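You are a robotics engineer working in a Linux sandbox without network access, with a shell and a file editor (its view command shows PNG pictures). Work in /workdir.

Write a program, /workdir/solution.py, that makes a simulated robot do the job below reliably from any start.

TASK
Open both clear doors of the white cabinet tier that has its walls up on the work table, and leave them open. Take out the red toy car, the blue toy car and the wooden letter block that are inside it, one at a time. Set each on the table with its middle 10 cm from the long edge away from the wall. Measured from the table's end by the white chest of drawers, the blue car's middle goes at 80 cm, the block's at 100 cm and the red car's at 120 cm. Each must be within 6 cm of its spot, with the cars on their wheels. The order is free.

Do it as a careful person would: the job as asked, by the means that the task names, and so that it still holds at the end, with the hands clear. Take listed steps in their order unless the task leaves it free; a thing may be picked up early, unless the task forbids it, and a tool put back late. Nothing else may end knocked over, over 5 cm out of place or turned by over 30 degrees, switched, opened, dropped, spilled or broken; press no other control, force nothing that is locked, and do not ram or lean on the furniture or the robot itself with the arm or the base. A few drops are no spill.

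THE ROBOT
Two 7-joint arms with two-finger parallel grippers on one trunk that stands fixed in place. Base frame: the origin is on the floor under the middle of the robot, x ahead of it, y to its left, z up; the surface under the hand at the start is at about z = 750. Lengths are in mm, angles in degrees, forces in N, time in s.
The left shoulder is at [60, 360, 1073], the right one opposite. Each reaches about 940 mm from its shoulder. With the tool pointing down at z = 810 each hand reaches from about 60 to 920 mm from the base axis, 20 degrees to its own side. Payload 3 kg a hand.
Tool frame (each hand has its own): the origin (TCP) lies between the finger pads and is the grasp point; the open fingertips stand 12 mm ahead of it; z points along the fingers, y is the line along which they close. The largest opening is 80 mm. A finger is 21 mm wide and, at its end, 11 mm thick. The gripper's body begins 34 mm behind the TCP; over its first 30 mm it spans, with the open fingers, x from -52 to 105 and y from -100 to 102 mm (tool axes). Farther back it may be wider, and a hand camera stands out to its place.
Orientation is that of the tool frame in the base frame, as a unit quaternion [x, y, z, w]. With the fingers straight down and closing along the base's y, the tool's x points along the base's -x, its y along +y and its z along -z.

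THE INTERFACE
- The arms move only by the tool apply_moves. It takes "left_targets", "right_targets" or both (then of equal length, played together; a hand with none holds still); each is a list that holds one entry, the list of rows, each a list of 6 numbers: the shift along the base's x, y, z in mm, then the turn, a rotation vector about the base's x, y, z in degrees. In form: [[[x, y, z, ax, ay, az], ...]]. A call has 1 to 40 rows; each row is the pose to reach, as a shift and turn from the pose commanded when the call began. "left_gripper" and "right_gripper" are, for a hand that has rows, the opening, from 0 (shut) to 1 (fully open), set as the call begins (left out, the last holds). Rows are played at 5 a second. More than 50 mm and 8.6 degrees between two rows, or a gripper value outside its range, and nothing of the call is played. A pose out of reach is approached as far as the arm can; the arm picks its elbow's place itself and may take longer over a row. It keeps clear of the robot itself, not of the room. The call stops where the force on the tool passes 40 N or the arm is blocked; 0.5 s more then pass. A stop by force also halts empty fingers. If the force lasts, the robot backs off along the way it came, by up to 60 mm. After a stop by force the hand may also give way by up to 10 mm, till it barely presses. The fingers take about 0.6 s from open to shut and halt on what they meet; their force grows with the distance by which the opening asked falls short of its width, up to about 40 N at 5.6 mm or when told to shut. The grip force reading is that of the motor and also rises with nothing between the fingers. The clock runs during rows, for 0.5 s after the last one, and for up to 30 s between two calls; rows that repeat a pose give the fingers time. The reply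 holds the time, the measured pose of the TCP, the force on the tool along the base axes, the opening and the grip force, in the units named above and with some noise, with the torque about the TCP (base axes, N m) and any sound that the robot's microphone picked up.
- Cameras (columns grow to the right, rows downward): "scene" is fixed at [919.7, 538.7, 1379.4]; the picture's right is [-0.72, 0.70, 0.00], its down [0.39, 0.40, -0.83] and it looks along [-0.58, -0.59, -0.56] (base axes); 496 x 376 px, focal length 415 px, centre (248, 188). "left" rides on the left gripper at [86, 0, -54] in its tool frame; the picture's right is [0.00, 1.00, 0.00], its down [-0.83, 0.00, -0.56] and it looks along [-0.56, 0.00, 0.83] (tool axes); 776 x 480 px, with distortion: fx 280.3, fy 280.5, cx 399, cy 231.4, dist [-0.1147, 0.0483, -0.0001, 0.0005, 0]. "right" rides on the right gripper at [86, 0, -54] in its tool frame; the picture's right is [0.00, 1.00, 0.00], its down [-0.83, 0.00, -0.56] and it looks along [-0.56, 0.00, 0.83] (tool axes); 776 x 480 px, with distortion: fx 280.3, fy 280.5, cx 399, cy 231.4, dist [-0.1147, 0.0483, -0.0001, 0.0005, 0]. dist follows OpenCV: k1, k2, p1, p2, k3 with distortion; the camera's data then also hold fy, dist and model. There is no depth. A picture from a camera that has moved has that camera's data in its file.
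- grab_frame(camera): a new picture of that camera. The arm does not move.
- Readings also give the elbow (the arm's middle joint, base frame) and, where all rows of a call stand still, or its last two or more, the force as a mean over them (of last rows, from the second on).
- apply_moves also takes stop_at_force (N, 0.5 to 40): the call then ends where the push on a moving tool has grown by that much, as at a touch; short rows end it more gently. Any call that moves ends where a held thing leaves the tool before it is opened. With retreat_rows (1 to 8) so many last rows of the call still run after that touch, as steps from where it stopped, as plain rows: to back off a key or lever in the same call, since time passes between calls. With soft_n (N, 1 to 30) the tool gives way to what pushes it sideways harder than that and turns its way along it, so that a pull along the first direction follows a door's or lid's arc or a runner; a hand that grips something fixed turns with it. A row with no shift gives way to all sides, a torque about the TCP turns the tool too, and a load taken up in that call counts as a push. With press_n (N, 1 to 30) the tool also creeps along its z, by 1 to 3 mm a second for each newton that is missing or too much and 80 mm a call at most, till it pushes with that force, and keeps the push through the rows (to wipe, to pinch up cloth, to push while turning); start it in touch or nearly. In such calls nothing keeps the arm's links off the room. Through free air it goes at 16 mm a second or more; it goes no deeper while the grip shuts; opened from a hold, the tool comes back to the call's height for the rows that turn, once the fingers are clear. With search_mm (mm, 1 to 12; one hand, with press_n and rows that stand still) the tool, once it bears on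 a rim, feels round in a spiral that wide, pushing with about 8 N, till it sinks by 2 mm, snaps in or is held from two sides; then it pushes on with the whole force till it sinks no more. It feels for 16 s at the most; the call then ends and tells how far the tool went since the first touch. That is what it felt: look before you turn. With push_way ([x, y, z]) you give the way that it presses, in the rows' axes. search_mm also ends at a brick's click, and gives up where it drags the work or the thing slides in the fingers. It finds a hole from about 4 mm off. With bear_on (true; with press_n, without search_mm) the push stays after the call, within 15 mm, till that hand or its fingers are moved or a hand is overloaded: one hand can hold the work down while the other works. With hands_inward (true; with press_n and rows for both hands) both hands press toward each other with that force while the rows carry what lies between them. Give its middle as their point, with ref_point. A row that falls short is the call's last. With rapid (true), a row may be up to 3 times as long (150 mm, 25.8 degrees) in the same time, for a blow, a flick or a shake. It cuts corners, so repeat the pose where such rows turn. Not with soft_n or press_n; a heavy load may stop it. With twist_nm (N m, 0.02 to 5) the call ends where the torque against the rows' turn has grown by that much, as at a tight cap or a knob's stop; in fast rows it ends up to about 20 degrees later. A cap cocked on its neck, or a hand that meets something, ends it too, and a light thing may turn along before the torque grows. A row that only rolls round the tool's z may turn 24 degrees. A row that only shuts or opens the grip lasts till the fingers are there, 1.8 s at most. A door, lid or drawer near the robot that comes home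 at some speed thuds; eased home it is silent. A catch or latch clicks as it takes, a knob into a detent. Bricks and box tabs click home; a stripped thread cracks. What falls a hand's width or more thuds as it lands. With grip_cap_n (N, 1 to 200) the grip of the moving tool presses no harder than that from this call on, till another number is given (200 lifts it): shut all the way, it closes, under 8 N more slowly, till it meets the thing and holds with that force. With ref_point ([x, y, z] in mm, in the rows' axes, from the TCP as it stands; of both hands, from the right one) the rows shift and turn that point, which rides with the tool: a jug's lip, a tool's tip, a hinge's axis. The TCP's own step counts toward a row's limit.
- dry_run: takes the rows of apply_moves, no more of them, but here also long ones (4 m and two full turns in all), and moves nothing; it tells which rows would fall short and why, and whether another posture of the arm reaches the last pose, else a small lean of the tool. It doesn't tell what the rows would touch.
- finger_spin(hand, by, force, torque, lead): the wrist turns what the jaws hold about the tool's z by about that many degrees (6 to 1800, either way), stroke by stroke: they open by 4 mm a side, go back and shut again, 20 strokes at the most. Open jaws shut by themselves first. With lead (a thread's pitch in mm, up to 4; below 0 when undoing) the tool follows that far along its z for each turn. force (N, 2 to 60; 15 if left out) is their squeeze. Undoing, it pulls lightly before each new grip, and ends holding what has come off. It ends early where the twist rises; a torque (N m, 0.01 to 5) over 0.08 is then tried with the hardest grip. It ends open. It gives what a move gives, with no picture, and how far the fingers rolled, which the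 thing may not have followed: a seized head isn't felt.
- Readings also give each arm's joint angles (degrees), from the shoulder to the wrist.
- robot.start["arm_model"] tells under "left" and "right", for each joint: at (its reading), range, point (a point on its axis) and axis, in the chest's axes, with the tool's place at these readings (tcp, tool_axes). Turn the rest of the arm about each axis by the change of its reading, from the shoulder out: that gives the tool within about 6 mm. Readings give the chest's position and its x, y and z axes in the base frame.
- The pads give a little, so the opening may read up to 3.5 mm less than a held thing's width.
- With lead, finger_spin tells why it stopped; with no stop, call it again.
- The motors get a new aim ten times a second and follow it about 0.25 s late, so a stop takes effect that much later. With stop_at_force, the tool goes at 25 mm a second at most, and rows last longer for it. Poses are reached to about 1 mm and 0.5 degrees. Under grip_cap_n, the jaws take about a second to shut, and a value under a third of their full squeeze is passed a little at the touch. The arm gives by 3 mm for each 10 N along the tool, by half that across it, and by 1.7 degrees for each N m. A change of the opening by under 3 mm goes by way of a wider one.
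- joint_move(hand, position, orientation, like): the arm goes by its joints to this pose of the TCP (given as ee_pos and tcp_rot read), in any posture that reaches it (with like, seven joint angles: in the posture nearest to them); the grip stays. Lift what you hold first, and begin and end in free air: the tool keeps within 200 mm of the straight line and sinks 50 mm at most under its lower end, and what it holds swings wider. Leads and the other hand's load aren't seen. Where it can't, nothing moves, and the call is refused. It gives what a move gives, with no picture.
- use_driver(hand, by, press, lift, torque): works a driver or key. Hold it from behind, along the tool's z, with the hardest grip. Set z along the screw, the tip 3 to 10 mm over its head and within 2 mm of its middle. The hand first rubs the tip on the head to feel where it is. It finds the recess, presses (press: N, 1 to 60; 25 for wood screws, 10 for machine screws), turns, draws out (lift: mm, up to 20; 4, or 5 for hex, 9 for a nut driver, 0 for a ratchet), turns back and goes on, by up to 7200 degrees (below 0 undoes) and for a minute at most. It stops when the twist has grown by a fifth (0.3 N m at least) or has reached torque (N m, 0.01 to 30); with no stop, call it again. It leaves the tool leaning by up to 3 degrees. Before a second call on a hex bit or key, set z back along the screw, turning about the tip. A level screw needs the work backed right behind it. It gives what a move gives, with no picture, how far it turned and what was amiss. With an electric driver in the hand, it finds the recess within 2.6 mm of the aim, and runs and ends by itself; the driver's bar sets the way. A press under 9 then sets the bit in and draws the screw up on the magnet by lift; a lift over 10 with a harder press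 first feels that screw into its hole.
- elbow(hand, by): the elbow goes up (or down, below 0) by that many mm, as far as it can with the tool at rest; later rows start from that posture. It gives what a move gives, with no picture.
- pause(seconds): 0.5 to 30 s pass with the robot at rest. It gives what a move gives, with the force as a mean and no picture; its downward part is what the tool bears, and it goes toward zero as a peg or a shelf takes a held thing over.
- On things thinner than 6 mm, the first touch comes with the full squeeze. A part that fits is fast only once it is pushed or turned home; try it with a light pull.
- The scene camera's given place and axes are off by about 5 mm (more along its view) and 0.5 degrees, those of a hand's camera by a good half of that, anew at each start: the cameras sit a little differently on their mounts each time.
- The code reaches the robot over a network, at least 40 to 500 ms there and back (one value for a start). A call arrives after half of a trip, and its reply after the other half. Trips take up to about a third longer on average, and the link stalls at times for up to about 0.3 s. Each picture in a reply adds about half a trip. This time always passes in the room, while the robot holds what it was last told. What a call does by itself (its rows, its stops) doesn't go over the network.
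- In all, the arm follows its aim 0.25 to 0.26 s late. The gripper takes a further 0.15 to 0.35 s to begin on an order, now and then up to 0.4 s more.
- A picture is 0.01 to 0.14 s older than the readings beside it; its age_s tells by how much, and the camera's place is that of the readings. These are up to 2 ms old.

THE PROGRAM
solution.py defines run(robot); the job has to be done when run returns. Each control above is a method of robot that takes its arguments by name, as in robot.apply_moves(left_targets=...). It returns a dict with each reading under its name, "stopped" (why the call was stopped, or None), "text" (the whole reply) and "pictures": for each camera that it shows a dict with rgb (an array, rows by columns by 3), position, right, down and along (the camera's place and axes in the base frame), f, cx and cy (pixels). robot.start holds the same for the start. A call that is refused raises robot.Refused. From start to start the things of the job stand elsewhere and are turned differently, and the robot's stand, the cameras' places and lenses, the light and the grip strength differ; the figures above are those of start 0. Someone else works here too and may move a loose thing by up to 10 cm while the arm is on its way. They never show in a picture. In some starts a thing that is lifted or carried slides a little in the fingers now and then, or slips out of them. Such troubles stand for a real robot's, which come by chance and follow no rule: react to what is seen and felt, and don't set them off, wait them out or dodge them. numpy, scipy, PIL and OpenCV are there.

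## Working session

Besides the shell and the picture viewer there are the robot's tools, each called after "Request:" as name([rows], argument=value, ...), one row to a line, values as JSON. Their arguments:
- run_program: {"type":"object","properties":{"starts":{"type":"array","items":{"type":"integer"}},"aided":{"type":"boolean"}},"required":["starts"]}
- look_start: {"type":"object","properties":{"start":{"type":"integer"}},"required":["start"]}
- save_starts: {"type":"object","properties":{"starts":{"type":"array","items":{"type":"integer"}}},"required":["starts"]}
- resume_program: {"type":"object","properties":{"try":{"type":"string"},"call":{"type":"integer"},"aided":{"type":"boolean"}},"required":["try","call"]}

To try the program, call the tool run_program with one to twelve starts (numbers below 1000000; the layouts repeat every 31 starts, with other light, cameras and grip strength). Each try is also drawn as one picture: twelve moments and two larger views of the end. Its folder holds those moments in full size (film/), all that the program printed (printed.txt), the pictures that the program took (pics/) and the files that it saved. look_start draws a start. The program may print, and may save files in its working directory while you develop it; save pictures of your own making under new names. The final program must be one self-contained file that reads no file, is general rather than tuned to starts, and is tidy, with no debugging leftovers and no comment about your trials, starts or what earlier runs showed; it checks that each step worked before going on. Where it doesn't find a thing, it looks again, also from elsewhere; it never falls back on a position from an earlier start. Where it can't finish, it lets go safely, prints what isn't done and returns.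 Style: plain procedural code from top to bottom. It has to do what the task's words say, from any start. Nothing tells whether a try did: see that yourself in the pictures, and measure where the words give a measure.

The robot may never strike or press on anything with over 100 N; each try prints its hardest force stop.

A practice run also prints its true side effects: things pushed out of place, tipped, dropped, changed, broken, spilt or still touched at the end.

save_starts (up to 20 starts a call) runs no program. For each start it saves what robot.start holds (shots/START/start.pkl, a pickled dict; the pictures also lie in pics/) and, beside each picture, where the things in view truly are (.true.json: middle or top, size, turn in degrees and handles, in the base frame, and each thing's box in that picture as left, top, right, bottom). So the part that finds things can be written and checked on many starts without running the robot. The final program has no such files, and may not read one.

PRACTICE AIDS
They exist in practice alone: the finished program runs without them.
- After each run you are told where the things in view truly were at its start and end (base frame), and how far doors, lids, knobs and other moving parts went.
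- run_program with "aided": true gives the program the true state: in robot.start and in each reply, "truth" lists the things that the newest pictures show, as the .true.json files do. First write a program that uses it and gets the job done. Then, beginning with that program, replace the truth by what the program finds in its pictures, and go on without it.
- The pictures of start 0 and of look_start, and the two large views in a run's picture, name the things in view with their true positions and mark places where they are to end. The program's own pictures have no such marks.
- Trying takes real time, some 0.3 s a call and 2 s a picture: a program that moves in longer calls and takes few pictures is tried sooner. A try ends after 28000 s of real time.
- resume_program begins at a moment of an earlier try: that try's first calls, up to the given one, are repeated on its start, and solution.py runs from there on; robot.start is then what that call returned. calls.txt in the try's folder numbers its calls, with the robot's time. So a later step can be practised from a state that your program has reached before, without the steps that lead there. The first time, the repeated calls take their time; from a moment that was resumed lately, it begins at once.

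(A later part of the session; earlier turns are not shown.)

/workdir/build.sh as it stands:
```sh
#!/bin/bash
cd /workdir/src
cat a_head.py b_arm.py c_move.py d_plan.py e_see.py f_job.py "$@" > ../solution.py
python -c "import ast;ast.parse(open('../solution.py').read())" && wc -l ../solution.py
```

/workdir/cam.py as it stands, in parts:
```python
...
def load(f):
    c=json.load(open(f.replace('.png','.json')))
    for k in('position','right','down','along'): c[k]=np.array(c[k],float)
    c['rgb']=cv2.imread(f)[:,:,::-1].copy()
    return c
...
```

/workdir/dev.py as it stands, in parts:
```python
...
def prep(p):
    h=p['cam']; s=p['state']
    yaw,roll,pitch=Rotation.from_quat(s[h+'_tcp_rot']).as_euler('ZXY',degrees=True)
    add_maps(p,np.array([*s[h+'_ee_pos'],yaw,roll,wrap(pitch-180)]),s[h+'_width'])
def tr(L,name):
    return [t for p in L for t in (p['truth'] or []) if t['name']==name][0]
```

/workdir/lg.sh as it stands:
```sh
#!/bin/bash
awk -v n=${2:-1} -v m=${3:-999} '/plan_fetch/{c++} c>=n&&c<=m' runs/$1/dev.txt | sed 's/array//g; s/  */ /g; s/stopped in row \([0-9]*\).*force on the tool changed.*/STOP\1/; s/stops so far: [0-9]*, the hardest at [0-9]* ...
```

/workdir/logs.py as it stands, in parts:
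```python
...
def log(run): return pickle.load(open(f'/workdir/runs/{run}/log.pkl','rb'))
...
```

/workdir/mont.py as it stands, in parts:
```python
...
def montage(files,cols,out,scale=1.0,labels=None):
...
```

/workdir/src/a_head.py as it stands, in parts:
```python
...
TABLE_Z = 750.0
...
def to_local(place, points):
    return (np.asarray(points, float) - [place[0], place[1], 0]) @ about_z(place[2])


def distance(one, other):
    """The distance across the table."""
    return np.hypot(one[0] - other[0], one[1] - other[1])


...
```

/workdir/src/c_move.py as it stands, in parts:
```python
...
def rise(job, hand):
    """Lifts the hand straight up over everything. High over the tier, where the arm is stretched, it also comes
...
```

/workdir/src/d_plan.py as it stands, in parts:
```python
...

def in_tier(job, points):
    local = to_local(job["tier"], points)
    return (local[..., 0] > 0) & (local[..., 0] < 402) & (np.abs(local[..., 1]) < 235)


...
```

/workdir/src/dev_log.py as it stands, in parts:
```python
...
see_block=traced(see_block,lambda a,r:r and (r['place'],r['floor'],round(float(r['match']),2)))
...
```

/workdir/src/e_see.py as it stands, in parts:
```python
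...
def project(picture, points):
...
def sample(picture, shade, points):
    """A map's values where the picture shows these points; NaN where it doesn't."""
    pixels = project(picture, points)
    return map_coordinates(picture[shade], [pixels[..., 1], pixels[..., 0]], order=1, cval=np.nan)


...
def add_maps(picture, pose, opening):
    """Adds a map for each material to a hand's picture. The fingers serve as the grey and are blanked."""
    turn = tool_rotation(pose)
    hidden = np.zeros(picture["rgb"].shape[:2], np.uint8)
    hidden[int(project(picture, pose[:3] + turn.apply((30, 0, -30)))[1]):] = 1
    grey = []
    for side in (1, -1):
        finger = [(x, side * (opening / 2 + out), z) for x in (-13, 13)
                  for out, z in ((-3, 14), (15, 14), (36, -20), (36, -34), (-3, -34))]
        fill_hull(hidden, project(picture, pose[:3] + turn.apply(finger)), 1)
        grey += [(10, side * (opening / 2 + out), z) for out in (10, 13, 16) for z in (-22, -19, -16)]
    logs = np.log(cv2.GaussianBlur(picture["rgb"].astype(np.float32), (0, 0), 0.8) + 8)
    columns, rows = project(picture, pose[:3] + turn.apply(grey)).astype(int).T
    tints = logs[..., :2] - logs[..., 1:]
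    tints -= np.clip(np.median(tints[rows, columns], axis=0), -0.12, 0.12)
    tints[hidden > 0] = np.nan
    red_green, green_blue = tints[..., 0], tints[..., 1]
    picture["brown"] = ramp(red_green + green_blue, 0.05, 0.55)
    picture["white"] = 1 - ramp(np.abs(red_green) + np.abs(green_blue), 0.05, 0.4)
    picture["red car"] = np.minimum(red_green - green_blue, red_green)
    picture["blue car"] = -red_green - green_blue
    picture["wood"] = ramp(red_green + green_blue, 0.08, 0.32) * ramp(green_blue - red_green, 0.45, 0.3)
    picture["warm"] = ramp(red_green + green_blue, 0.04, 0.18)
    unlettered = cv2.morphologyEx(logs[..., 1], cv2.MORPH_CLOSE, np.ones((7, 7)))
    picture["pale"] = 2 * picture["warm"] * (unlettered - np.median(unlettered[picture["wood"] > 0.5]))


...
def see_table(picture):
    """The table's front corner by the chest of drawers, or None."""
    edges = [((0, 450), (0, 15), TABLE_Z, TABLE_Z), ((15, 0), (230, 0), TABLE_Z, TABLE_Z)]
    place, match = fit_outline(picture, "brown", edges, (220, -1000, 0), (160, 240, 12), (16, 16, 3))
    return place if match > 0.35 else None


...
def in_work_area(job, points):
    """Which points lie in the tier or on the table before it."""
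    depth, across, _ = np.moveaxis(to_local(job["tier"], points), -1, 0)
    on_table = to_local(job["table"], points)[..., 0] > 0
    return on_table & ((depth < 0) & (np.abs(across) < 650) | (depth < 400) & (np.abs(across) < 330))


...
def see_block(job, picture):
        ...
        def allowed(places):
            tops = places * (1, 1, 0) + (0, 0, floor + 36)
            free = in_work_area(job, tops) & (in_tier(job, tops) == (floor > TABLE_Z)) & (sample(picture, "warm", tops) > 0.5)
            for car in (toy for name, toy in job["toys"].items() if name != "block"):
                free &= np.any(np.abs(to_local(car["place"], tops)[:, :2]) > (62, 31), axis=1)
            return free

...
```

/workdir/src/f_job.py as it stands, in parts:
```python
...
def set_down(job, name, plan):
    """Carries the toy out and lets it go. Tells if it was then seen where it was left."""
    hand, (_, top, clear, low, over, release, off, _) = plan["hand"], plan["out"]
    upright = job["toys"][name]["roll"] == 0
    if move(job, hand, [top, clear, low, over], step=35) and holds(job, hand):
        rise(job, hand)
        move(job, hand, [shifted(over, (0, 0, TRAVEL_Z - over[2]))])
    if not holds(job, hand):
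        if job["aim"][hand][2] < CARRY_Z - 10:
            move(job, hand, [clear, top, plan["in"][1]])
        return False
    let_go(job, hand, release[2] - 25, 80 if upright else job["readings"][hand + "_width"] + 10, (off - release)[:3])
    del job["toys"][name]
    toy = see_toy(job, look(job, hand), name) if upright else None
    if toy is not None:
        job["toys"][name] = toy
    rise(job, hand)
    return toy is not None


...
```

```bash
cd /workdir && W=200 ./lg.sh 020_start40 4 | tail -40; cat dev.py logs.py mont.py; python - <<'E'
import pickle,cv2
L=pickle.load(open('/workdir/runs/020_start40/log.pkl','rb'))
import numpy as np
cv2.imwrite('/workdir/view/a.png',np.vstack([L[17]['rgb'],L[18]['rgb']])[...,::-1])
E
```

```text
116 275.0 a r [ 194 210 1024] F [0 0 0] w 68.0 J [ 43 4 37 127 -34 37 -69]
117 PIC 18 [('toy', 283, 167, 781, 90.0, 0), ('toy', 283, -242, 781, 90.0, 0), ('let', 280, -39, 768, 0.0, 0)] [] [134.2, 134.2]
 > see_block (([280. , -34.8, -15.9]), 750.0, 0.46) 0.5s
118 283.4 a r [196 211 842] F [-1 0 0] w 68.0 J [ 54 27 22 124 -70 27 -38]
119 PIC 19 [('toy', 283, 167, 781, 90.0, 0), ('toy', 283, -242, 781, 90.0, 0), ('let', 280, -39, 768, 0.0, 0)] [] [134.2, 134.2]
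 > see_block (([248.8, 178.2, -10. ]), 750.0, 0.21) 0.4s
120 285.9 a r [ 193 210 1027] F [ 0 -1 0] w 68.0 J [ 45 3 35 127 -34 37 -69]
121 287.0 a r [ 196 211 1078] F [1 0 0] w 68.0 J [ 45 -1 35 124 -26 42 -76]
122 287.9 a r [ 195 211 1078] F [-1 0 0] w 80.0 J [ 45 -1 35 124 -26 42 -76]
123 291.3 j r [ 505 -29 1075] F [0 0 0] w 80.0 J [ 22 1 14 117 0 62 36]
124 PIC 20 [('toy', 283, 167, 781, 90.0, 0), ('toy', 283, -242, 781, 90.0, 0), ('let', 280, -39, 768, 0.0, 0)] [[581.0, -29.0]] [134.2, 134.2]
125 293.5 j r [ 680 -57 1074] F [ 0 -1 0] w 80.0 J [25 26 1 82 -1 72 26]
126 PIC 21 [('toy', 283, 167, 781, 90.0, 0), ('toy', 283, -242, 781, 90.0, 0), ('let', 280, -39, 768, 0.0, 0)] [[581.0, -29.0]] [134.2, 134.2]
 > see_block (([947.3, 303.9, 39.9]), 750.0, 0.11) 0.5s
127 296.6 j r [ 333 -69 1075] F [0 0 0] w 80.0 J [ 43 -23 2 141 7 68 41]
128 PIC 22 [('toy', 283, 167, 781, 90.0, 0), ('toy', 283, -242, 781, 90.0, 0), ('let', 280, -39, 768, 0.0, 0)] [[581.0, -29.0]] [134.2, 134.2]
 > see_car ('red car', ([282.3, 164.6, 448.9]), 0, 0.99) 0.4s
 > see_car ('blue car', ([ 282. , -243. , 271.8]), 0, 0.96) 0.4s
 > see_block (([278.8, -40.7, 0. ]), 750.0, 0.87) 1.7s
129 302.3 j r [ 401 -649 1100] F [0 0 1] w 80.0 J [ 20 -33 -53 133 -27 70 -18]
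130 305.3 j l [ 510 -26 1075] F [0 1 0] w 79.7 J [ 41 8 0 108 0 64 41]
131 PIC 23 [('toy', 283, 167, 781, 90.0, 0), ('toy', 283, -242, 781, 90.0, 0), ('let', 280, -39, 768, 0.0, 0)] [[581.0, -29.0]] [134.2, 134.2]
132 308.2 j l [ 676 2 1076] F [0 0 0] w 79.7 J [30 30 0 75 0 75 30]
133 PIC 24 [('toy', 283, 167, 781, 90.0, 0), ('toy', 283, -242, 781, 90.0, 0), ('let', 280, -39, 768, 0.0, 0)] [[581.0, -29.0]] [134.2, 134.2]
 > see_block (([559.4, 221.3, -47.5]), 750.0, 0.13) 0.5s
134 311.2 j l [ 333 -10 1076] F [0 0 0] w 79.7 J [ 48 -13 3 131 8 66 48]
135 PIC 25 [('toy', 283, 167, 781, 90.0, 0), ('toy', 283, -242, 781, 90.0, 0), ('let', 280, -39, 768, 0.0, 0)] [[581.0, -29.0]] [134.2, 134.2]
 > see_car ('red car', ([276.5, 165.7, 449.6]), 0, 1.0) 0.4s
 > see_car ('blue car', ([ 277.6, -244.7, 271.3]), 0, 0.96) 0.4s
 > see_block (([ 483.8, -351. , 7.5]), 750.0, 0.39) 1.7s
136 315.6 j l [ 384 270 1075] F [ 0 -1 0] w 79.7 J [ 15 -39 0 154 0 65 16]
137 PIC 26 [('toy', 283, 167, 781, 90.0, 0), ('toy', 283, -242, 781, 90.0, 0), ('let', 280, -39, 768, 0.0, 0)] [[581.0, -29.0]] [134.2, 134.2]
 > see_car ('red car', ([277.7, 165.8, 269.5]), 0, 0.99) 0.4s
 > see_block (([277.5, -36. , -45. ]), 750.0, 0.57) 1.2s
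138 319.9 j l [ 445 170 1075] F [ 0 -1 0] w 79.7 J [ 27 -20 0 140 0 61 -63]
139 PIC 27 [('toy', 283, 167, 781, 90.0, 0), ('toy', 283, -242, 781, 90.0, 0), ('let', 280, -39, 768, 0.0, 0)] [[581.0, -29.0]] [134.2, 134.2]
 > see_car ('red car', ([285.2, 170.5, 89.1]), 0, 0.94) 0.3s
 > see_car ('blue car', ([ 279.5, -241.8, 265.1]), 0, 0.87) 0.3s
 > see_block (([282. , -30.2, 1.5]), 750.0, 0.83) 1.1s
140 324.8 j l [ 400 650 1100] F [0 0 0] w 79.7 J [ 24 -35 -55 133 -30 72 -16]
import numpy as np,cv2,time
exec(''.join(open(f'/workdir/src/{n}.py').read() for n in 'a_head b_arm c_move d_plan e_see f_job'.split()))
from logs import *
from mont import montage
np.set_printoptions(precision=1,suppress=True,linewidth=200)
def prep(p):
    h=p['cam']; s=p['state']
    yaw,roll,pitch=Rotation.from_quat(s[h+'_tcp_rot']).as_euler('ZXY',degrees=True)
    add_maps(p,np.array([*s[h+'_ee_pos'],yaw,roll,wrap(pitch-180)]),s[h+'_width'])
def tr(L,name):
    return [t for p in L for t in (p['truth'] or []) if t['name']==name][0]
import pickle,glob,numpy as np
def log(run): return pickle.load(open(f'/workdir/runs/{run}/log.pkl','rb'))
RUNS=['006_start0']+[f'007_start{s}' for s in (2,3,8,18,23,5)]
import sys,cv2,numpy as np
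def montage(files,cols,out,scale=1.0,labels=None):
    ims=[]
    for i,f in enumerate(files):
        im=cv2.imread(f) if isinstance(f,str) else f.copy()
        if scale!=1: im=cv2.resize(im,None,fx=scale,fy=scale,interpolation=cv2.INTER_AREA if scale<1 else cv2.INTER_CUBIC)
        if labels: cv2.putText(im,str(labels[i]),(5,18),0,0.6,(0,255,255),2)
        ims.append(im)
    h=max(i.shape[0] for i in ims);w=max(i.shape[1] for i in ims)
    rows=(len(ims)+cols-1)//cols
    M=np.zeros((rows*h,cols*w,3),np.uint8)
    for i,im in enumerate(ims):
        r,c=divmod(i,cols);M[r*h:r*h+im.shape[0],c*w:c*w+im.shape[1]]=im
    cv2.imwrite(out,M)
```

View /workdir/view/a.png

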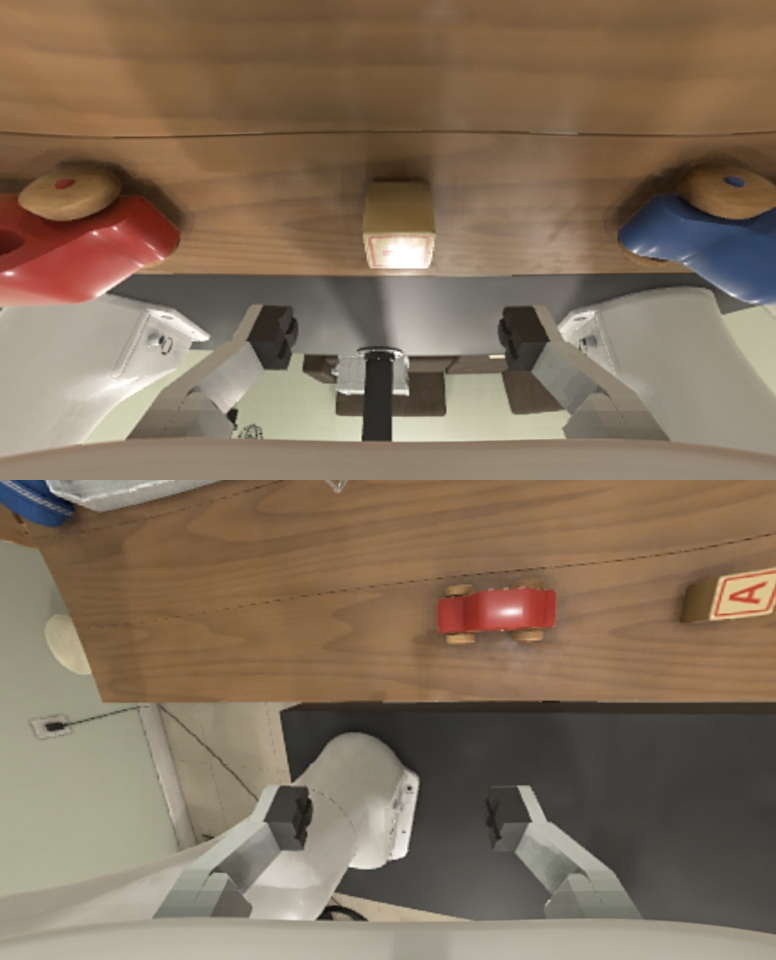

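```bash
cd /workdir && python - <<'E'
from dev import *
L=log('020_start40')
ims=[]
for i in (25,17):
    p=L[i]; prep(p)
    c=project(p,[280,-39,786]).astype(int)
    x0=max(c[0]-90,0); y0=max(c[1]-70,0)
    sl=np.s_[y0:y0+140,x0:x0+180]
    ims.append(p['rgb'][sl][...,::-1].copy())
    for k in ('warm','pale'):
        ims.append(cv2.cvtColor((np.clip(np.nan_to_num(p[k][sl])*(128 if k=='pale' else 255)+(64 if k=='pale' else 0),0,255)).astype(np.uint8),cv2.COLOR_GRAY2BGR))
    print(p['rgb'][c[1]-8:c[1]+9:4,c[0]-8:c[0]+9:4].reshape(-1,3).tolist())
montage(ims,3,'view/a.png',2)
E
```

```text
[[255, 237, 213], [253, 219, 203], [243, 196, 185], [254, 222, 210], [255, 233, 214], [255, 239, 213], [255, 242, 219], [255, 215, 201], [255, 221, 206], [243, 200, 186], [255, 229, 198], [228, 171, 154], [237, 187, 172], [255, 232, 210], [255, 236, 209], [253, 226, 191], [255, 230, 198], [255, 239, 211], [255, 237, 211], [250, 228, 196], [220, 164, 133], [218, 161, 132], [221, 171, 143], [226, 175, 150], [219, 166, 139]]
[[255, 255, 253], [255, 255, 253], [255, 255, 254], [255, 255, 255], [255, 255, 254], [255, 249, 244], [255, 255, 255], [255, 255, 255], [253, 255, 254], [255, 255, 255], [254, 254, 253], [255, 255, 255], [255, 255, 255], [255, 255, 255], [255, 255, 255], [255, 255, 255], [255, 254, 254], [255, 255, 255], [254, 255, 255], [255, 255, 255], [255, 255, 255], [255, 255, 255], [255, 255, 255], [255, 255, 255], [255, 255, 255]]
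```

View /workdir/view/a.png

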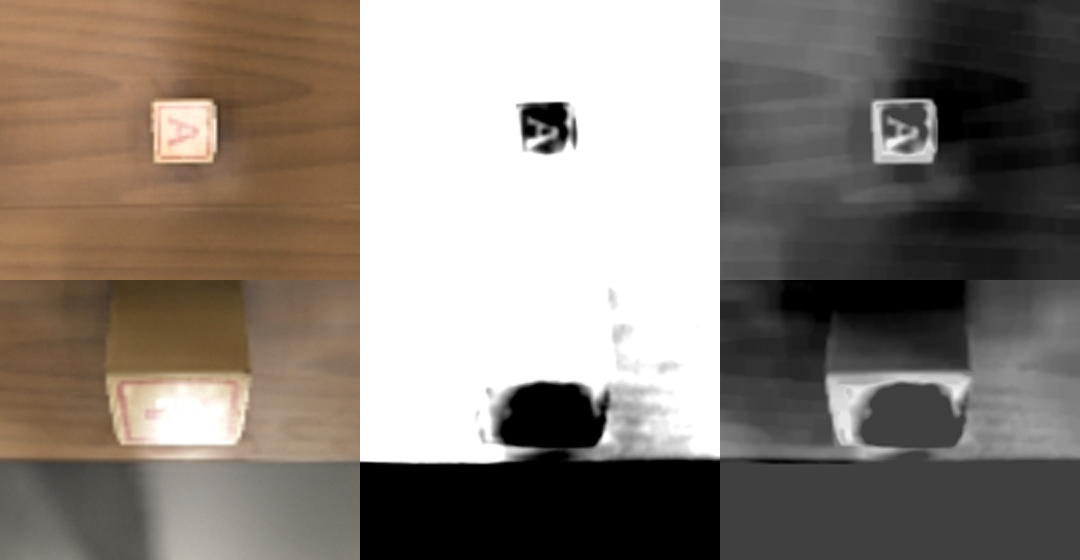

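```bash
cd /workdir && ls runs | tr '\n' ' ' && cat > t8.py <<'E'
from dev import *
import sys,os
from multiprocessing import Pool
def jobof(L,p):
    T=p['truth']; 
    strip=tr(L,'work table front strip top'); c=strip.get('centre') or strip.get('top')
    fr=[t for t in T if t['name']=='base tier door frame'] or [[t for q in L for t in q['truth'] if t['name']=='base tier door frame'][-1]]
    job={'table':np.array([c[0]-125,c[1]-1000,0.]),'tier':np.array([*fr[0]['centre'][:2],0.]),'toys':{}}
    for k,t in enumerate(t for t in T if t['name']=='toy car'): job['toys'][k]={'place':np.array([*t['centre'][:2],t['yaw']])}
    return job
def one(run):
    L=log(run); out=[]
    for i,p in enumerate(L):
        if not p.get('truth') or i<3: continue
        prep(p); job=jobof(L,p)
        b=[t for t in p['truth'] if t['name']=='letter block']
        b=b[0] if b else None
        r=see_block(job,p)
        vis=b is not None and np.isfinite(sample(p,'wood',np.array([b['centre']],float)+(0,0,18)))[0]
        out.append((run,i,b and b['centre'],bool(vis),r['place'],r['floor'],float(r['match']),b and distance(b['centre'],r['place'])))
    return out
if __name__=='__main__':
    runs=[os.path.basename(os.path.dirname(f)) for f in sorted(glob.glob('runs/0[12]*/log.pkl')) if os.path.basename(os.path.dirname(f))[:3] in sys.argv[2].split(',')]
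    R=sum(Pool().map(one,runs,1),[])
    pickle.dump(R,open(sys.argv[1],'wb'))
    for fl in (0,1):
        V=[r for r in R if r[3] and (r[2][2]>775)==fl]
        print('tier' if fl else 'table','visible',len(V),'found',sum(r[7]<15 and r[6]>.5 for r in V),'good',sum(r[7]<15 and r[6]>.65 for r in V))
    print('false',[(r[0],r[1],r[4].round().tolist(),round(r[6],2)) for r in R if r[6]>.45 and (r[7] is None or r[7]>=15)])
E
export OMP_NUM_THREADS=1; time python t8.py /tmp/b0.pkl 010,011,012,013,020
```

```text
002_start1 004_start0 005_start0 006_start0 007_start18 007_start2 007_start23 007_start3 007_start5 007_start8 008_start0 008_start18 008_start2 008_start5 009_start0 010_start0 011_start0 012_start0 012_start18 012_start23 012_start5 013_start18 013_start23 013_start28 013_start5 014_start18 014_start28 015_start0 015_start18 016_start0 017_start0 018_start0 018_start18 019_start23 020_start33 020_start35 020_start40 020_start44 multiprocessing.pool.RemoteTraceback: 
"""
Traceback (most recent call last):
  File "/workdir/t8.py", line 15, in one
    prep(p); job=jobof(L,p)
                 ~~~~~^^^^^
  File "/workdir/t8.py", line 6, in jobof
    strip=tr(L,'work table front strip top'); c=strip.get('centre') or strip.get('top')
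  File "/workdir/dev.py", line 11, in tr
    return [t for p in L for t in (p['truth'] or []) if t['name']==name][0]
           ~~~~~~~~~~~~~~~~~~~~~~~~~~~~~~~~~~~~~~~~~~~~~~~~~~~~~~~~~~~~~^^^
IndexError: list index out of range
"""

The above exception was the direct cause of the following exception:

Traceback (most recent call last):
  File "/workdir/t8.py", line 24, in <module>
    R=sum(Pool().map(one,runs,1),[])
          ~~~~~~~~~~^^^^^^^^^^^^
IndexError: list index out of range

real	0m2.858s
user	0m1.509s
sys	0m0.866s
```

```bash
cd /workdir && python - <<'E'
s=open('t8.py').read()
s=s.replace("""    strip=tr(L,'work table front strip top'); c=strip.get('centre') or strip.get('top')
""","")
s=s.replace("np.array([c[0]-125,c[1]-1000,0.])","TAB")
s=s.replace("def jobof(L,p):","def jobof(L,p,TAB):").replace("jobof(L,p)\n","jobof(L,p,TAB)\n")
s=s.replace("    L=log(run); out=[]\n","    L=log(run); out=[]; prep(L[0]); TAB=see_table(L[0])\n    if TAB is None: return out\n")
open('t8.py','w').write(s)
E
export OMP_NUM_THREADS=1; time python t8.py /tmp/b0.pkl 012,013,019,020
sed -i 's/picture\["warm"\] = ramp(red_green + green_blue, 0.04, 0.18)/glare = ramp(np.exp(logs[..., 0]) - 8, 240, 250) * np.isfinite(red_green)\n    picture["warm"] = np.maximum(ramp(red_green + green_blue, 0.04, 0.18), glare)/' src/e_see.py; grep -n -A2 "glare =" src/e_see.py;  time python t8.py /tmp/b1.pkl 012,013,019,020
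```

```text
table visible 25 found 22 good 21
tier visible 192 found 124 good 101
false [('013_start5', 13, [472.0, -284.0, 0.0], 0.5), ('019_start23', 8, [324.0, 157.0, 15.0], 0.46), ('020_start40', 17, [218.0, 224.0, 8.0], 0.58), ('020_start44', 14, [468.0, -287.0, 2.0], 0.49)]
49:    glare = ramp(np.exp(logs[..., 0]) - 8, 240, 250) * np.isfinite(red_green)
50-    picture["warm"] = np.maximum(ramp(red_green + green_blue, 0.04, 0.18), glare)
51-    unlettered = cv2.morphologyEx(logs[..., 1], cv2.MORPH_CLOSE, np.ones((7, 7)))
table visible 25 found 24 good 22
tier visible 192 found 125 good 101
false [('013_start28', 43, [805.0, -221.0, 11.0], 0.52), ('013_start5', 13, [472.0, -284.0, 0.0], 0.5), ('019_start23', 8, [324.0, 157.0, 15.0], 0.46), ('020_start44', 14, [468.0, -287.0, 2.0], 0.49)]
real	2m28.190s
user	4m24.502s
sys	0m14.459s

real	2m34.582s
user	4m37.389s
sys	0m11.077s
```

```bash
cd /workdir && python - <<'E'
from dev import *
ims=[]
for run,i,pt in (('013_start28',43,(805,-221,790)),('013_start5',13,(472,-284,786))):
    p=log(run)[i]; prep(p)
    c=project(p,pt).astype(int)
    im=p['rgb'][...,::-1].copy(); cv2.circle(im,tuple(int(v) for v in c),25,(0,255,0),1); ims.append(im)
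montage(ims,1,'view/a.png',1)
A=pickle.load(open('/tmp/b0.pkl','rb'));B=pickle.load(open('/tmp/b1.pkl','rb'))
for a,b in zip(A,B):
    if abs(a[6]-b[6])>0.05: print(a[:4],a[4],round(a[6],2),b[4],round(b[6],2),b[5])
E
```

```text
('012_start18', 4, [734.0, -88.0, 781.0], True) [738. -88. -15.] 0.5 [735.7 -87.4 -13.8] 0.55 763.0
('012_start5', 4, [730.0, -46.0, 781.0], True) [725.2 -50.1 -20. ] 0.36 [723.5 -49.   14.2] 0.43 763.0
('013_start28', 4, [781.0, 16.0, 781.0], True) [ 543.8 -303.5   11.2] 0.26 [779.6  16.2   5. ] 0.32 763.0
('013_start28', 43, [781.0, 16.0, 781.0], True) [752.5  16.2   0.9] 0.31 [ 805.  -221.2   11.2] 0.52 750.0
('019_start23', 7, [785.0, 16.0, 781.0], False) [257.8 196.  -45. ] 0.29 [261.5 199.8 -41.2] 0.37 750.0
('020_start33', 19, [764.0, 0.0, 781.0], True) [ 555.6 -416.7   36.6] 0.29 [764.2  -2.5  -7.5] 0.43 763.0
('020_start33', 24, [764.0, 0.0, 781.0], False) [ 238.  -154.4  -34.6] 0.24 [ 237.2 -213.8   45. ] 0.38 750.0
('020_start40', 3, [735.0, -26.0, 781.0], True) [ 499.6 -464.1   50.6] 0.31 [727.8 -27.2  -9.4] 0.39 763.0
('020_start40', 4, [731.0, -28.0, 781.0], True) [731.  -29.  -43.1] 0.28 [724.8 -29.  -11.2] 0.47 763.0
('020_start40', 17, [280.0, -39.0, 768.0], True) [218.5 223.5   7.5] 0.58 [287.2 -36.5 -15. ] 0.63 750.0
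('020_start40', 25, [280.0, -39.0, 768.0], True) [ 483.5 -350.2    7.5] 0.39 [274.8 -37.8   0. ] 0.99 750.0
('020_start44', 4, [731.0, -45.0, 781.0], True) [ 508.1 -419.1   37.4] 0.25 [727.1 -46.   -7.5] 0.41 763.0
```

View /workdir/view/a.png

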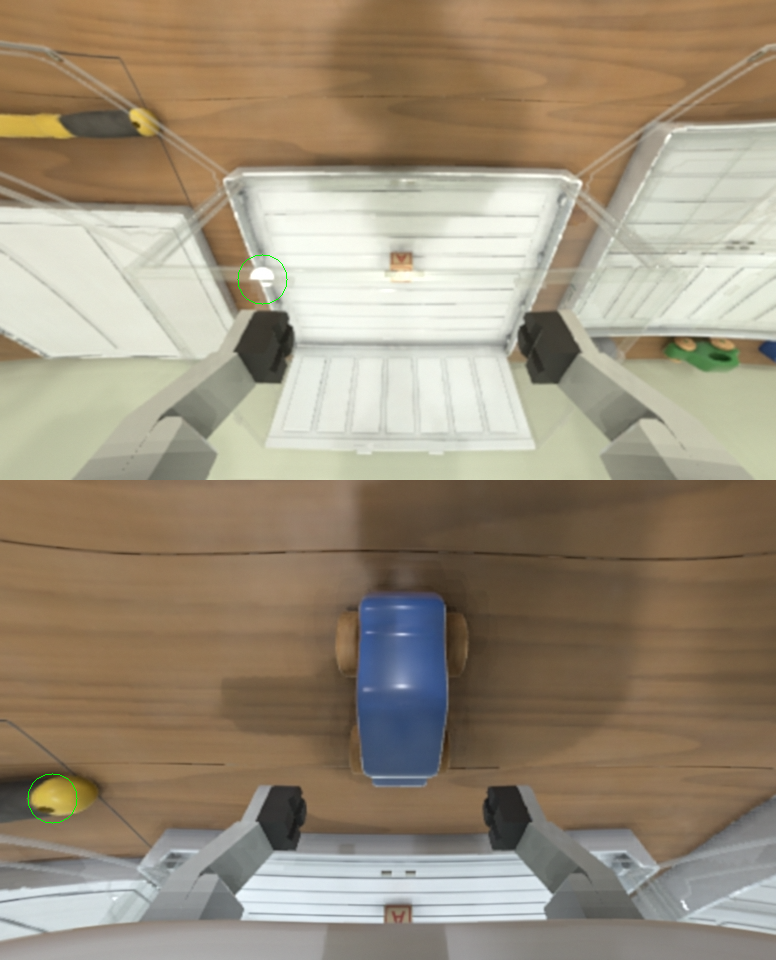

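```bash
cd /workdir && python - <<'E'
import re
def sub(f,a,b):
    s=open(f).read(); assert s.count(a)==1,(f,a,s.count(a)); open(f,'w').write(s.replace(a,b))
sub('src/d_plan.py','''def in_tier(job, points):
    local = to_local(job["tier"], points)
    return (local[..., 0] > 0) & (local[..., 0] < 402) & (np.abs(local[..., 1]) < 235)
''','''def in_tier(job, points, margin=0):
    local = to_local(job["tier"], points)
    return (np.abs(local[..., 0] - 201) < 201 + margin) & (np.abs(local[..., 1]) < 235 + margin)
''')
sub('src/e_see.py','''            free = in_work_area(job, tops) & (in_tier(job, tops) == (floor > TABLE_Z)) & (sample(picture, "warm", tops) > 0.5)
''','''            free = in_tier(job, tops) if floor > TABLE_Z else in_work_area(job, tops) & ~in_tier(job, tops, 18)
            free &= sample(picture, "warm", tops) > 0.5
''')
sub('src/f_job.py','''    if toy is not None:
        job["toys"][name] = toy
    rise(job, hand)
    return toy is not None
''','''    if toy is not None and distance(toy["place"], release) < 40:
        job["toys"][name] = toy
    rise(job, hand)
    return name in job["toys"]
''')
E
./build.sh dev_log.py
```

```text
926 ../solution.py
```

Request:
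run_program(starts=[63,70,77,84], aided=true)

```text
start 63: the program ran to its end; ended at 279 s after 119 calls; force stops 0; side effects: none; picture: runs/021_start63/film.png
truly, at the start (base frame, mm): base tier left door middle [558.0, 109.0, 871.0], turned to 0.0 degrees (shut 0.0, open 150.0); base tier right door middle [558.0, -109.0, 871.0], turned to 0.0 degrees (shut 0.0, open 150.0); toy car middle [739.0, 110.0, 794.0], turned -90.0 degrees; work table front strip top [305.0, 0.0, 750.0], turned -90.0 degrees; toy car middle [739.0, -110.0, 794.0], turned -90.0 degrees; letter block middle [709.0, 0.0, 781.0], turned -90.0 degrees; base tier front snap bead middle [560.0, 0.0, 967.0], slid to 0.0 (shut 0.0, open 4.0); base tier left snap bead middle [759.0, 233.0, 967.0], slid to 0.0 (shut 0.0, open 4.0); base tier door frame middle [558.0, 0.0, 846.0], turned to 90.0 degrees (shut 0.0, open 90.0); base tier left side panel middle [759.0, 235.0, 872.0], turned to 90.0 degrees (shut 0.0, open 90.0); base tier right snap bead middle [759.0, -234.0, 967.0], slid to 0.0 (shut 0.0, open 4.0); base tier right side panel middle [759.0, -235.0, 872.0], turned to 90.0 degrees (shut 0.0, open 90.0); next tier right door middle [586.0, 461.0, 768.0], turned to -0.0 degrees (shut 0.0, open 150.0); next tier right side panel middle [684.0, 428.0, 779.0], turned to -0.0 degrees (shut 0.0, open 90.0); next tier door frame middle [561.0, 570.0, 768.0], turned to -0.0 degrees (shut 0.0, open 90.0); next tier back snap bead middle [686.0, 570.0, 766.0], slid to 0.0 (shut 0.0, open 4.0)
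truly, at the end (base frame, mm): base tier left door middle [481.0, 284.0, 871.0], turned to 133.2 degrees (shut 0.0, open 150.0); base tier right door middle [481.0, -284.0, 871.0], turned to 132.8 degrees (shut 0.0, open 150.0); toy car middle [280.0, 207.0, 781.0], turned -44.0 degrees; work table front strip top [305.0, 0.0, 750.0], turned -90.0 degrees; toy car middle [281.0, -192.0, 781.0], turned -134.0 degrees; letter block middle [279.0, 8.0, 768.0], turned -90.0 degrees; rubber mallet middle [515.0, -470.0, 779.0], turned -86.0 degrees; sponge middle [510.0, -720.0, 766.0]; next tier door frame middle [561.0, 570.0, 768.0], turned to -0.0 degrees (shut 0.0, open 90.0); next tier left door middle [586.0, 679.0, 768.0], turned to -0.0 degrees (shut 0.0, open 150.0); next tier right door middle [586.0, 461.0, 768.0], turned to -0.0 degrees (shut 0.0, open 150.0); rolled socks middle [519.0, 902.0, 776.0]; next tier left side panel middle [684.0, 712.0, 779.0], turned to -0.0 degrees (shut 0.0, open 90.0); spray bottle trigger middle [744.0, -909.0, 975.0], turned to -0.0 degrees (shut 0.0, open 20.0)
truly, parts that move: base tier left door turns from 0 (shut) to 150 (open) degrees: 0 at the start, 0 to 133.2 on the way, 133.2 at the end; base tier right door turns from 0 (shut) to 150 (open) degrees: 0 at the start, 0 to 132.8 on the way, 132.8 at the end; base tier front snap bead slides from 0 (shut) to 4 (open) mm: 0 at the start, 0 to 0 on the way, 0 at the end; base tier left snap bead slides from 0 (shut) to 4 (open) mm: 0 at the start, 0 to 0 on the way, 0 at the end; base tier door frame turns from 0 (shut) to 90 (open) degrees: 90 at the start, 89.9 to 90 on the way, 90 at the end; base tier left side panel turns from 0 (shut) to 90 (open) degrees: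 90 at the start, 90 to 90 on the way, 90 at the end; base tier right snap bead slides from 0 (shut) to 4 (open) mm: 0 at the start, 0 to 0 on the way, 0 at the end; base tier right side panel turns from 0 (shut) to 90 (open) degrees: 90 at the start, 90 to 90 on the way, 90 at the end
Done: both doors are open and the three toys are on their spots.

start 70: the program ran to its end; ended at 329 s after 133 calls; force stops 0; side effects: none; picture: runs/021_start70/film.png
truly, at the start (base frame, mm): base tier left door middle [584.0, 84.0, 871.0], turned to 0.0 degrees (shut 0.0, open 150.0); base tier right door middle [584.0, -134.0, 871.0], turned to 0.0 degrees (shut 0.0, open 150.0); toy car middle [765.0, 85.0, 794.0], turned -90.0 degrees; work table front strip top [305.0, 0.0, 750.0], turned -90.0 degrees; toy car middle [765.0, -135.0, 794.0], turned -90.0 degrees; letter block middle [735.0, -25.0, 781.0], turned -90.0 degrees; base tier front snap bead middle [586.0, -25.0, 967.0], slid to 0.0 (shut 0.0, open 4.0); base tier right side panel middle [785.0, -260.0, 872.0], turned to 90.0 degrees (shut 0.0, open 90.0); base tier door frame middle [584.0, -25.0, 846.0], turned to 90.0 degrees (shut 0.0, open 90.0); base tier left snap bead middle [785.0, 208.0, 967.0], slid to 0.0 (shut 0.0, open 4.0); base tier left side panel middle [785.0, 210.0, 872.0], turned to 90.0 degrees (shut 0.0, open 90.0); base tier middle [785.0, -25.0, 769.0], turned -90.0 degrees; rubber mallet middle [515.0, -470.0, 779.0], turned -86.0 degrees; next tier right door middle [612.0, 436.0, 768.0], turned to -0.0 degrees (shut 0.0, open 150.0); next tier right side panel middle [710.0, 403.0, 779.0], turned to -0.0 degrees (shut 0.0, open 90.0)
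truly, at the end (base frame, mm): base tier left door middle [504.0, 257.0, 871.0], turned to 131.8 degrees (shut 0.0, open 150.0); base tier right door middle [509.0, -311.0, 871.0], turned to 134.4 degrees (shut 0.0, open 150.0); toy car middle [284.0, 206.0, 781.0], turned 0.0 degrees; work table front strip top [305.0, 0.0, 750.0], turned -90.0 degrees; toy car middle [282.0, -197.0, 781.0], turned 90.0 degrees; letter block middle [285.0, 5.0, 768.0], turned -1.0 degrees; rubber mallet middle [515.0, -470.0, 779.0], turned -86.0 degrees; sponge middle [510.0, -720.0, 766.0]; next tier left door middle [612.0, 654.0, 768.0], turned to -0.0 degrees (shut 0.0, open 150.0); next tier door frame middle [587.0, 545.0, 768.0], turned to -0.0 degrees (shut 0.0, open 90.0); rolled socks middle [519.0, 902.0, 776.0]; next tier left side panel middle [710.0, 687.0, 779.0], turned to -0.0 degrees (shut 0.0, open 90.0); spray bottle trigger middle [744.0, -909.0, 975.0], turned to -0.0 degrees (shut 0.0, open 20.0); next tier right door middle [612.0, 436.0, 768.0], turned to -0.0 degrees (shut 0.0, open 150.0)
truly, parts that move: base tier left door turns from 0 (shut) to 150 (open) degrees: 0 at the start, 0 to 131.8 on the way, 131.8 at the end; base tier right door turns from 0 (shut) to 150 (open) degrees: 0 at the start, 0 to 134.4 on the way, 134.4 at the end; base tier front snap bead slides from 0 (shut) to 4 (open) mm: 0 at the start, 0 to 0 on the way, 0 at the end; base tier right side panel turns from 0 (shut) to 90 (open) degrees: 90 at the start, 90 to 90 on the way, 90 at the end; base tier door frame turns from 0 (shut) to 90 (open) degrees: 90 at the start, 89.9 to 90 on the way, 90 at the end; base tier left snap bead slides from 0 (shut) to 4 (open) mm: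 0 at the start, 0 to 0 on the way, 0 at the end; base tier left side panel turns from 0 (shut) to 90 (open) degrees: 90 at the start, 90 to 90 on the way, 90 at the end; next tier right door turns from 0 (shut) to 150 (open) degrees: -0 at the start, -0 to -0 on the way, -0 at the end
Done: both doors are open and the three toys are on their spots.

start 77: the program ran to its end; ended at 1109 s after 392 calls; force stops 0; side effects: car tipped; picture: runs/021_start77/film.png
truly, at the start (base frame, mm): base tier left door middle [561.0, 109.0, 871.0], turned to 0.0 degrees (shut 0.0, open 150.0); base tier right door middle [561.0, -109.0, 871.0], turned to 0.0 degrees (shut 0.0, open 150.0); toy car middle [742.0, 110.0, 794.0], turned -90.0 degrees; work table front strip top [305.0, 0.0, 750.0], turned -90.0 degrees; toy car middle [742.0, -110.0, 794.0], turned -90.0 degrees; letter block middle [712.0, 0.0, 781.0], turned -90.0 degrees; base tier right snap bead middle [762.0, -234.0, 967.0], slid to 0.0 (shut 0.0, open 4.0); base tier left snap bead middle [762.0, 233.0, 967.0], slid to 0.0 (shut 0.0, open 4.0); base tier right side panel middle [762.0, -235.0, 872.0], turned to 90.0 degrees (shut 0.0, open 90.0); base tier front snap bead middle [563.0, 0.0, 967.0], slid to 0.0 (shut 0.0, open 4.0); base tier left side panel middle [762.0, 235.0, 872.0], turned to 90.0 degrees (shut 0.0, open 90.0); base tier door frame middle [561.0, 0.0, 846.0], turned to 90.0 degrees (shut 0.0, open 90.0); next tier right side panel middle [687.0, 428.0, 779.0], turned to -0.0 degrees (shut 0.0, open 90.0); base tier middle [762.0, 0.0, 769.0], turned -90.0 degrees; next tier right door middle [589.0, 461.0, 768.0], turned to -0.0 degrees (shut 0.0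, open 150.0); base tier back snap bead middle [961.0, 0.0, 967.0], slid to 0.0 (shut 0.0, open 4.0)
truly, at the end (base frame, mm): base tier left door middle [485.0, 286.0, 871.0], turned to 137.1 degrees (shut 0.0, open 150.0); base tier right door middle [490.0, -293.0, 871.0], turned to 137.6 degrees (shut 0.0, open 150.0); toy car middle [275.0, 200.0, 781.0], turned -45.0 degrees; work table front strip top [305.0, 0.0, 750.0], turned -90.0 degrees; toy car middle [502.0, -97.0, 779.0], turned 85.0 degrees; letter block middle [279.0, -1.0, 768.0], turned -90.0 degrees; rubber mallet middle [515.0, -470.0, 779.0], turned -86.0 degrees; sponge middle [510.0, -720.0, 766.0]; next tier door frame middle [564.0, 570.0, 768.0], turned to -0.0 degrees (shut 0.0, open 90.0); next tier left door middle [589.0, 679.0, 768.0], turned to -0.0 degrees (shut 0.0, open 150.0); next tier right door middle [589.0, 461.0, 768.0], turned to -0.0 degrees (shut 0.0, open 150.0); rolled socks middle [519.0, 902.0, 776.0]; next tier left side panel middle [687.0, 712.0, 779.0], turned to -0.0 degrees (shut 0.0, open 90.0); spray bottle trigger middle [744.0, -909.0, 975.0], turned to -0.0 degrees (shut 0.0, open 20.0)
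truly, parts that move: base tier left door turns from 0 (shut) to 150 (open) degrees: 0 at the start, 0 to 138.5 on the way, 137.1 at the end; base tier right door turns from 0 (shut) to 150 (open) degrees: 0 at the start, 0 to 139.1 on the way, 137.6 at the end; base tier right snap bead slides from 0 (shut) to 4 (open) mm: 0 at the start, 0 to 0 on the way, 0 at the end; base tier left snap bead slides from 0 (shut) to 4 (open) mm: 0 at the start, 0 to 0 on the way, 0 at the end; base tier right side panel turns from 0 (shut) to 90 (open) degrees: 90 at the start, 90 to 90 on the way, 90 at the end; base tier front snap bead slides from 0 (shut) to 4 (open) mm: 0 at the start, 0 to 0 on the way, 0 at the end; base tier left side panel turns from 0 (shut) to 90 (open) degrees: 90 at the start, 90 to 90 on the way, 90 at the end; base tier door frame turns from 0 (shut) to 90 (open) degrees: 90 at the start, 89.9 to 90 on the way, 90 at the end
Not done: the blue car isn't on its spot

start 84: the program ran to its end; ended at 329 s after 121 calls; force stops 0; side effects: none; picture: runs/021_start84/film.png
truly, at the start (base frame, mm): base tier left door middle [584.0, 15.0, 871.0], turned to 0.0 degrees (shut 0.0, open 150.0); base tier right door middle [584.0, -203.0, 871.0], turned to 0.0 degrees (shut 0.0, open 150.0); toy car middle [765.0, 16.0, 794.0], turned -90.0 degrees; work table front strip top [305.0, -50.0, 750.0], turned -90.0 degrees; toy car middle [765.0, -204.0, 794.0], turned -90.0 degrees; letter block middle [735.0, -94.0, 781.0], turned -90.0 degrees; base tier left snap bead middle [785.0, 139.0, 967.0], slid to 0.0 (shut 0.0, open 4.0); base tier front snap bead middle [586.0, -94.0, 967.0], slid to 0.0 (shut 0.0, open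 4.0); base tier left side panel middle [785.0, 141.0, 872.0], turned to 90.0 degrees (shut 0.0, open 90.0); base tier right side panel middle [785.0, -329.0, 872.0], turned to 90.0 degrees (shut 0.0, open 90.0); rubber mallet middle [515.0, -520.0, 779.0], turned -86.0 degrees; base tier door frame middle [584.0, -94.0, 846.0], turned to 90.0 degrees (shut 0.0, open 90.0); next tier right side panel middle [710.0, 334.0, 779.0], turned to -0.0 degrees (shut 0.0, open 90.0); next tier right door middle [612.0, 367.0, 768.0], turned to -0.0 degrees (shut 0.0, open 150.0)
truly, at the end (base frame, mm): base tier left door middle [508.0, 192.0, 871.0], turned to 135.0 degrees (shut 0.0, open 150.0); base tier right door middle [510.0, -381.0, 871.0], turned to 135.0 degrees (shut 0.0, open 150.0); toy car middle [285.0, 156.0, 781.0], turned 90.0 degrees; work table front strip top [305.0, -50.0, 750.0], turned -90.0 degrees; toy car middle [284.0, -243.0, 781.0], turned -90.0 degrees; letter block middle [285.0, -40.0, 768.0], turned -90.0 degrees; rubber mallet middle [515.0, -520.0, 779.0], turned -86.0 degrees; sponge middle [510.0, -770.0, 766.0]; next tier left door middle [612.0, 585.0, 768.0], turned to -0.0 degrees (shut 0.0, open 150.0); rolled socks middle [519.0, 852.0, 776.0]; next tier door frame middle [587.0, 476.0, 768.0], turned to -0.0 degrees (shut 0.0, open 90.0); next tier left side panel middle [710.0, 618.0, 779.0], turned to -0.0 degrees (shut 0.0, open 90.0)
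truly, parts that move: base tier left door turns from 0 (shut) to 150 (open) degrees: 0 at the start, 0 to 135 on the way, 135 at the end; base tier right door turns from 0 (shut) to 150 (open) degrees: 0 at the start, 0 to 135 on the way, 135 at the end; base tier left snap bead slides from 0 (shut) to 4 (open) mm: 0 at the start, 0 to 0 on the way, 0 at the end; base tier front snap bead slides from 0 (shut) to 4 (open) mm: 0 at the start, 0 to 0.1 on the way, 0 at the end; base tier left side panel turns from 0 (shut) to 90 (open) degrees: 90 at the start, 90 to 90 on the way, 90 at the end; base tier right side panel turns from 0 (shut) to 90 (open) degrees: 90 at the start, 90 to 90 on the way, 90 at the end; base tier door frame turns from 0 (shut) to 90 (open) degrees: 90 at the start, 89.7 to 90 on the way, 90 at the end; next tier right side panel turns from 0 (shut) to 90 (open) degrees: -0 at the start, -0 to -0 on the way, -0 at the end
Done: both doors are open and the three toys are on their spots.
```

```bash
cd /workdir; cat > brief.sh <<'E'
#!/bin/bash
for d in "$@"; do echo == $d; grep "plan_fetch\|stopped in\|reach\|leant\|heard\|REFUSED" $d/dev.txt | grep -v "F .* w .*force on the tool changed by as much" | sed "s/array//g; s/  */ /g; s/, 'pred'.*//; s/ J \[[^]]*\]//; s/; the commanded.*//" | sed -E 's/\]\), ([0-9]+), \(\[[^]]*\]\),/]) gap \1 ->/' | cut -c1-${W:-170}; done
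E
chmod +x brief.sh; ./brief.sh runs/021_*
```

```text
== runs/021_start63
 > plan_fetch ('red car', 'right', ([735.2, 108. , 804.2, -90.4, 0. , 30. ]) gap 30 -> ([278.8, 207.8, 791.2, -44.8, 0. , 30. ])
 > plan_fetch ('blue car', 'left', ([ 735.6, -113.2, 804.2, 90.4, 0. , 30. ]) gap 28 -> ([ 280.3, -192.2, 791.2, 45.2, 0. , 30. ])
 > plan_fetch ('block', 'right', ([707.5, -3.8, 789.4, 0. , 10. , 10. ]) gap 49 -> ([279.6, 7.8, 776.4, 0.2, 0. , 10. ])
 > plan_fetch ('block', 'left', ([726.7, 100.6, 784. , 1.2, 0. , 10. ]) gap 30 -> ([279.6, 7.8, 771. , 0.2, 0. , 10. ])
== runs/021_start70
 > plan_fetch ('red car', 'right', ([755.6, 86.3, 804.2, -88.9, 0. , 30. ]) gap 29 -> ([282.2, 205. , 791.2, 0. , 0. , 30. ])
 > plan_fetch ('blue car', 'right', ([ 757.6, -131.8, 797.4, -88.5, 0. , 10. ]) gap 26 -> ([407.5, -23.1, 784.4, 90. , 0. , 10. ])
 > plan_fetch ('blue car', 'right', ([ 678.6, -159.3, 799.6, -83.6, -14.9, 4.3]) gap 24 -> ([412. , 76.1, 786.6, 90. , 0. , 4.3])
 > plan_fetch ('blue car', 'left', ([411.4, 77.7, 784.4, -89. , 0. , 10. ]) gap 59 -> ([ 282.3, -195. , 784.4, -90. , 0. , 10. ])
 > plan_fetch ('block', 'right', ([733. , -22.5, 791.1, 91.6, 10. , -20. ]) gap 41 -> ([282.3, 5. , 778.1, 180. , 0. , -20. ])
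== runs/021_start77
 > plan_fetch ('red car', 'right', ([733.7, 107.7, 804.2, -89.8, 0. , 30. ]) gap 29 -> ([277.1, 198.5, 791.2, -45. , 0. , 30. ])
 > plan_fetch ('blue car', 'left', ([ 734.5, -111.3, 804.2, 90.9, 0. , 30. ]) gap 28 -> ([ 277.4, -201.5, 791.2, 45. , 0. , 30. ])
93 246.6 a l [ 719 -79 1014] F [0 0 1] w 0.0 stopped in row 6 (left hand): the held thing left the tool
 > plan_fetch ('blue car', 'left', ([696. , -45.2, 806. , 36.9, -3.5, 13.5]) gap 11 -> ([ 386.5, -102.4, 817.4, -90. , 55. , 13.5])
 > plan_fetch ('blue car', 'left', ([ 696.3, -45. , 806. , -143.2, 1.8, -16.9]) gap 12 -> ([ 386.7, -104. , 818.3, -270. , -55. , -16.9])
 > plan_fetch ('blue car', 'left', ([454.2, -98. , 793. , -90. , 10.6, -0.5]) gap 19 -> ([ 386.4, -102.3, 814.9, -90. , 55. , -0.5])
142 422.2 a l [450 -92 826] F [-1 0 1] w 0.0 stopped in row 3 (left hand): the held thing left the tool
 > plan_fetch ('blue car', 'left', ([475.4, -98.7, 794.6, -97.2, 17.1, 24.5]) gap 19 -> ([386.3, -4.8, 820.6, -90. , 55. , 24.5])
 > plan_fetch ('blue car', 'right', ([475.6, -97.6, 794.7, 106.5, -16.9, 25.8]) gap 23 -> ([ 386.6, -103.2, 821. , 90. , -55. , 25.8])
 > plan_fetch ('blue car', 'left', ([482.8, -99.5, 793.7, -95.8, 18.7, 0.9]) gap 15 -> ([ 392.4, -106.5, 814.9, -90. , 55. , 0.9])
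 > plan_fetch ('blue car', 'left', ([ 498.5, -104.7, 794.6, -114.1, 16.8, 24.6]) gap 7 -> ([386.3, -3.7, 820.6, -90. , 55. , 24.6])
 > plan_fetch ('block', 'left', ([703.8, 13.4, 789.4, 7.5, -10. , 10. ]) gap 36 -> ([277.2, -1.5, 776.4, 0. , 0. , 10. ])
 > plan_fetch ('blue car', 'left', ([ 499.6, -104.6, 796.1, -111.6, 16.3, 42.9]) gap 3 -> ([ 386.8, -104.4, 827.8, -90. , 55. , 42.9])
 > plan_fetch ('blue car', 'left', ([ 501.6, -104.2, 796.1, -112. , 16.3, 42.9]) gap 3 -> ([ 386.8, -105. , 827.8, -90. , 55. , 42.9])
 > plan_fetch ('blue car', 'left', ([ 502.8, -102.7, 796.1, -112.8, 16.3, 42.9]) gap 6 -> ([ 388.4, -107.9, 827.8, -90. , 55. , 42.9])
 > plan_fetch ('blue car', 'left', ([ 503.6, -101.2, 796.1, -111.1, 16.3, 42.9]) gap 6 -> ([ 388.7, -110.4, 827.8, -90. , 55. , 42.9])
 > plan_fetch ('blue car', 'left', ([ 506.9, -99.9, 794.6, -113.6, 16.8, 24.6]) gap 4 -> ([ 387.2, -104.8, 820.6, -90. , 55. , 24.6])
 > plan_fetch ('blue car', 'left', ([ 507. , -99.9, 794.6, -112.4, 16.8, 24.6]) gap 3 -> ([ 387.2, -104.8, 820.6, -90. , 55. , 24.6])
 > plan_fetch ('blue car', 'left', ([ 508.4, -99.8, 796.1, -111.6, 16.3, 42.9]) gap 2 -> ([ 387.4, -106.3, 827.8, -90. , 55. , 42.9])
 > plan_fetch ('blue car', 'left', ([ 509.5, -99.2, 794.6, -113.8, 16.8, 24.6]) gap 2 -> ([ 387.4, -105.1, 820.6, -90. , 55. , 24.6])
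 > plan_fetch None 9.3s
== runs/021_start84
 > plan_fetch ('red car', 'right', ([761. , 16.5, 804.2, -90.1, 0. , 30. ]) gap 29 -> ([284.7, 159. , 791.2, 89.9, 0. , 30. ])
 > plan_fetch ('blue car', 'right', ([ 761.7, -203.4, 797.4, 91.5, 0. , 10. ]) gap 21 -> ([413.1, 9.2, 784.4, 89.9, 0. , 10. ])
 > plan_fetch ('blue car', 'left', ([412.5, 9.6, 784.4, -90.6, 0. , 10. ]) gap 64 -> ([ 283.7, -241. , 784.4, -90.1, 0. , 10. ])
 > plan_fetch ('block', 'right', ([732.8, -93.8, 789.4, 0. , 10. , 10. ]) gap 47 -> ([284.2, -41. , 776.4, -0.1, 0. , 10. ])
```

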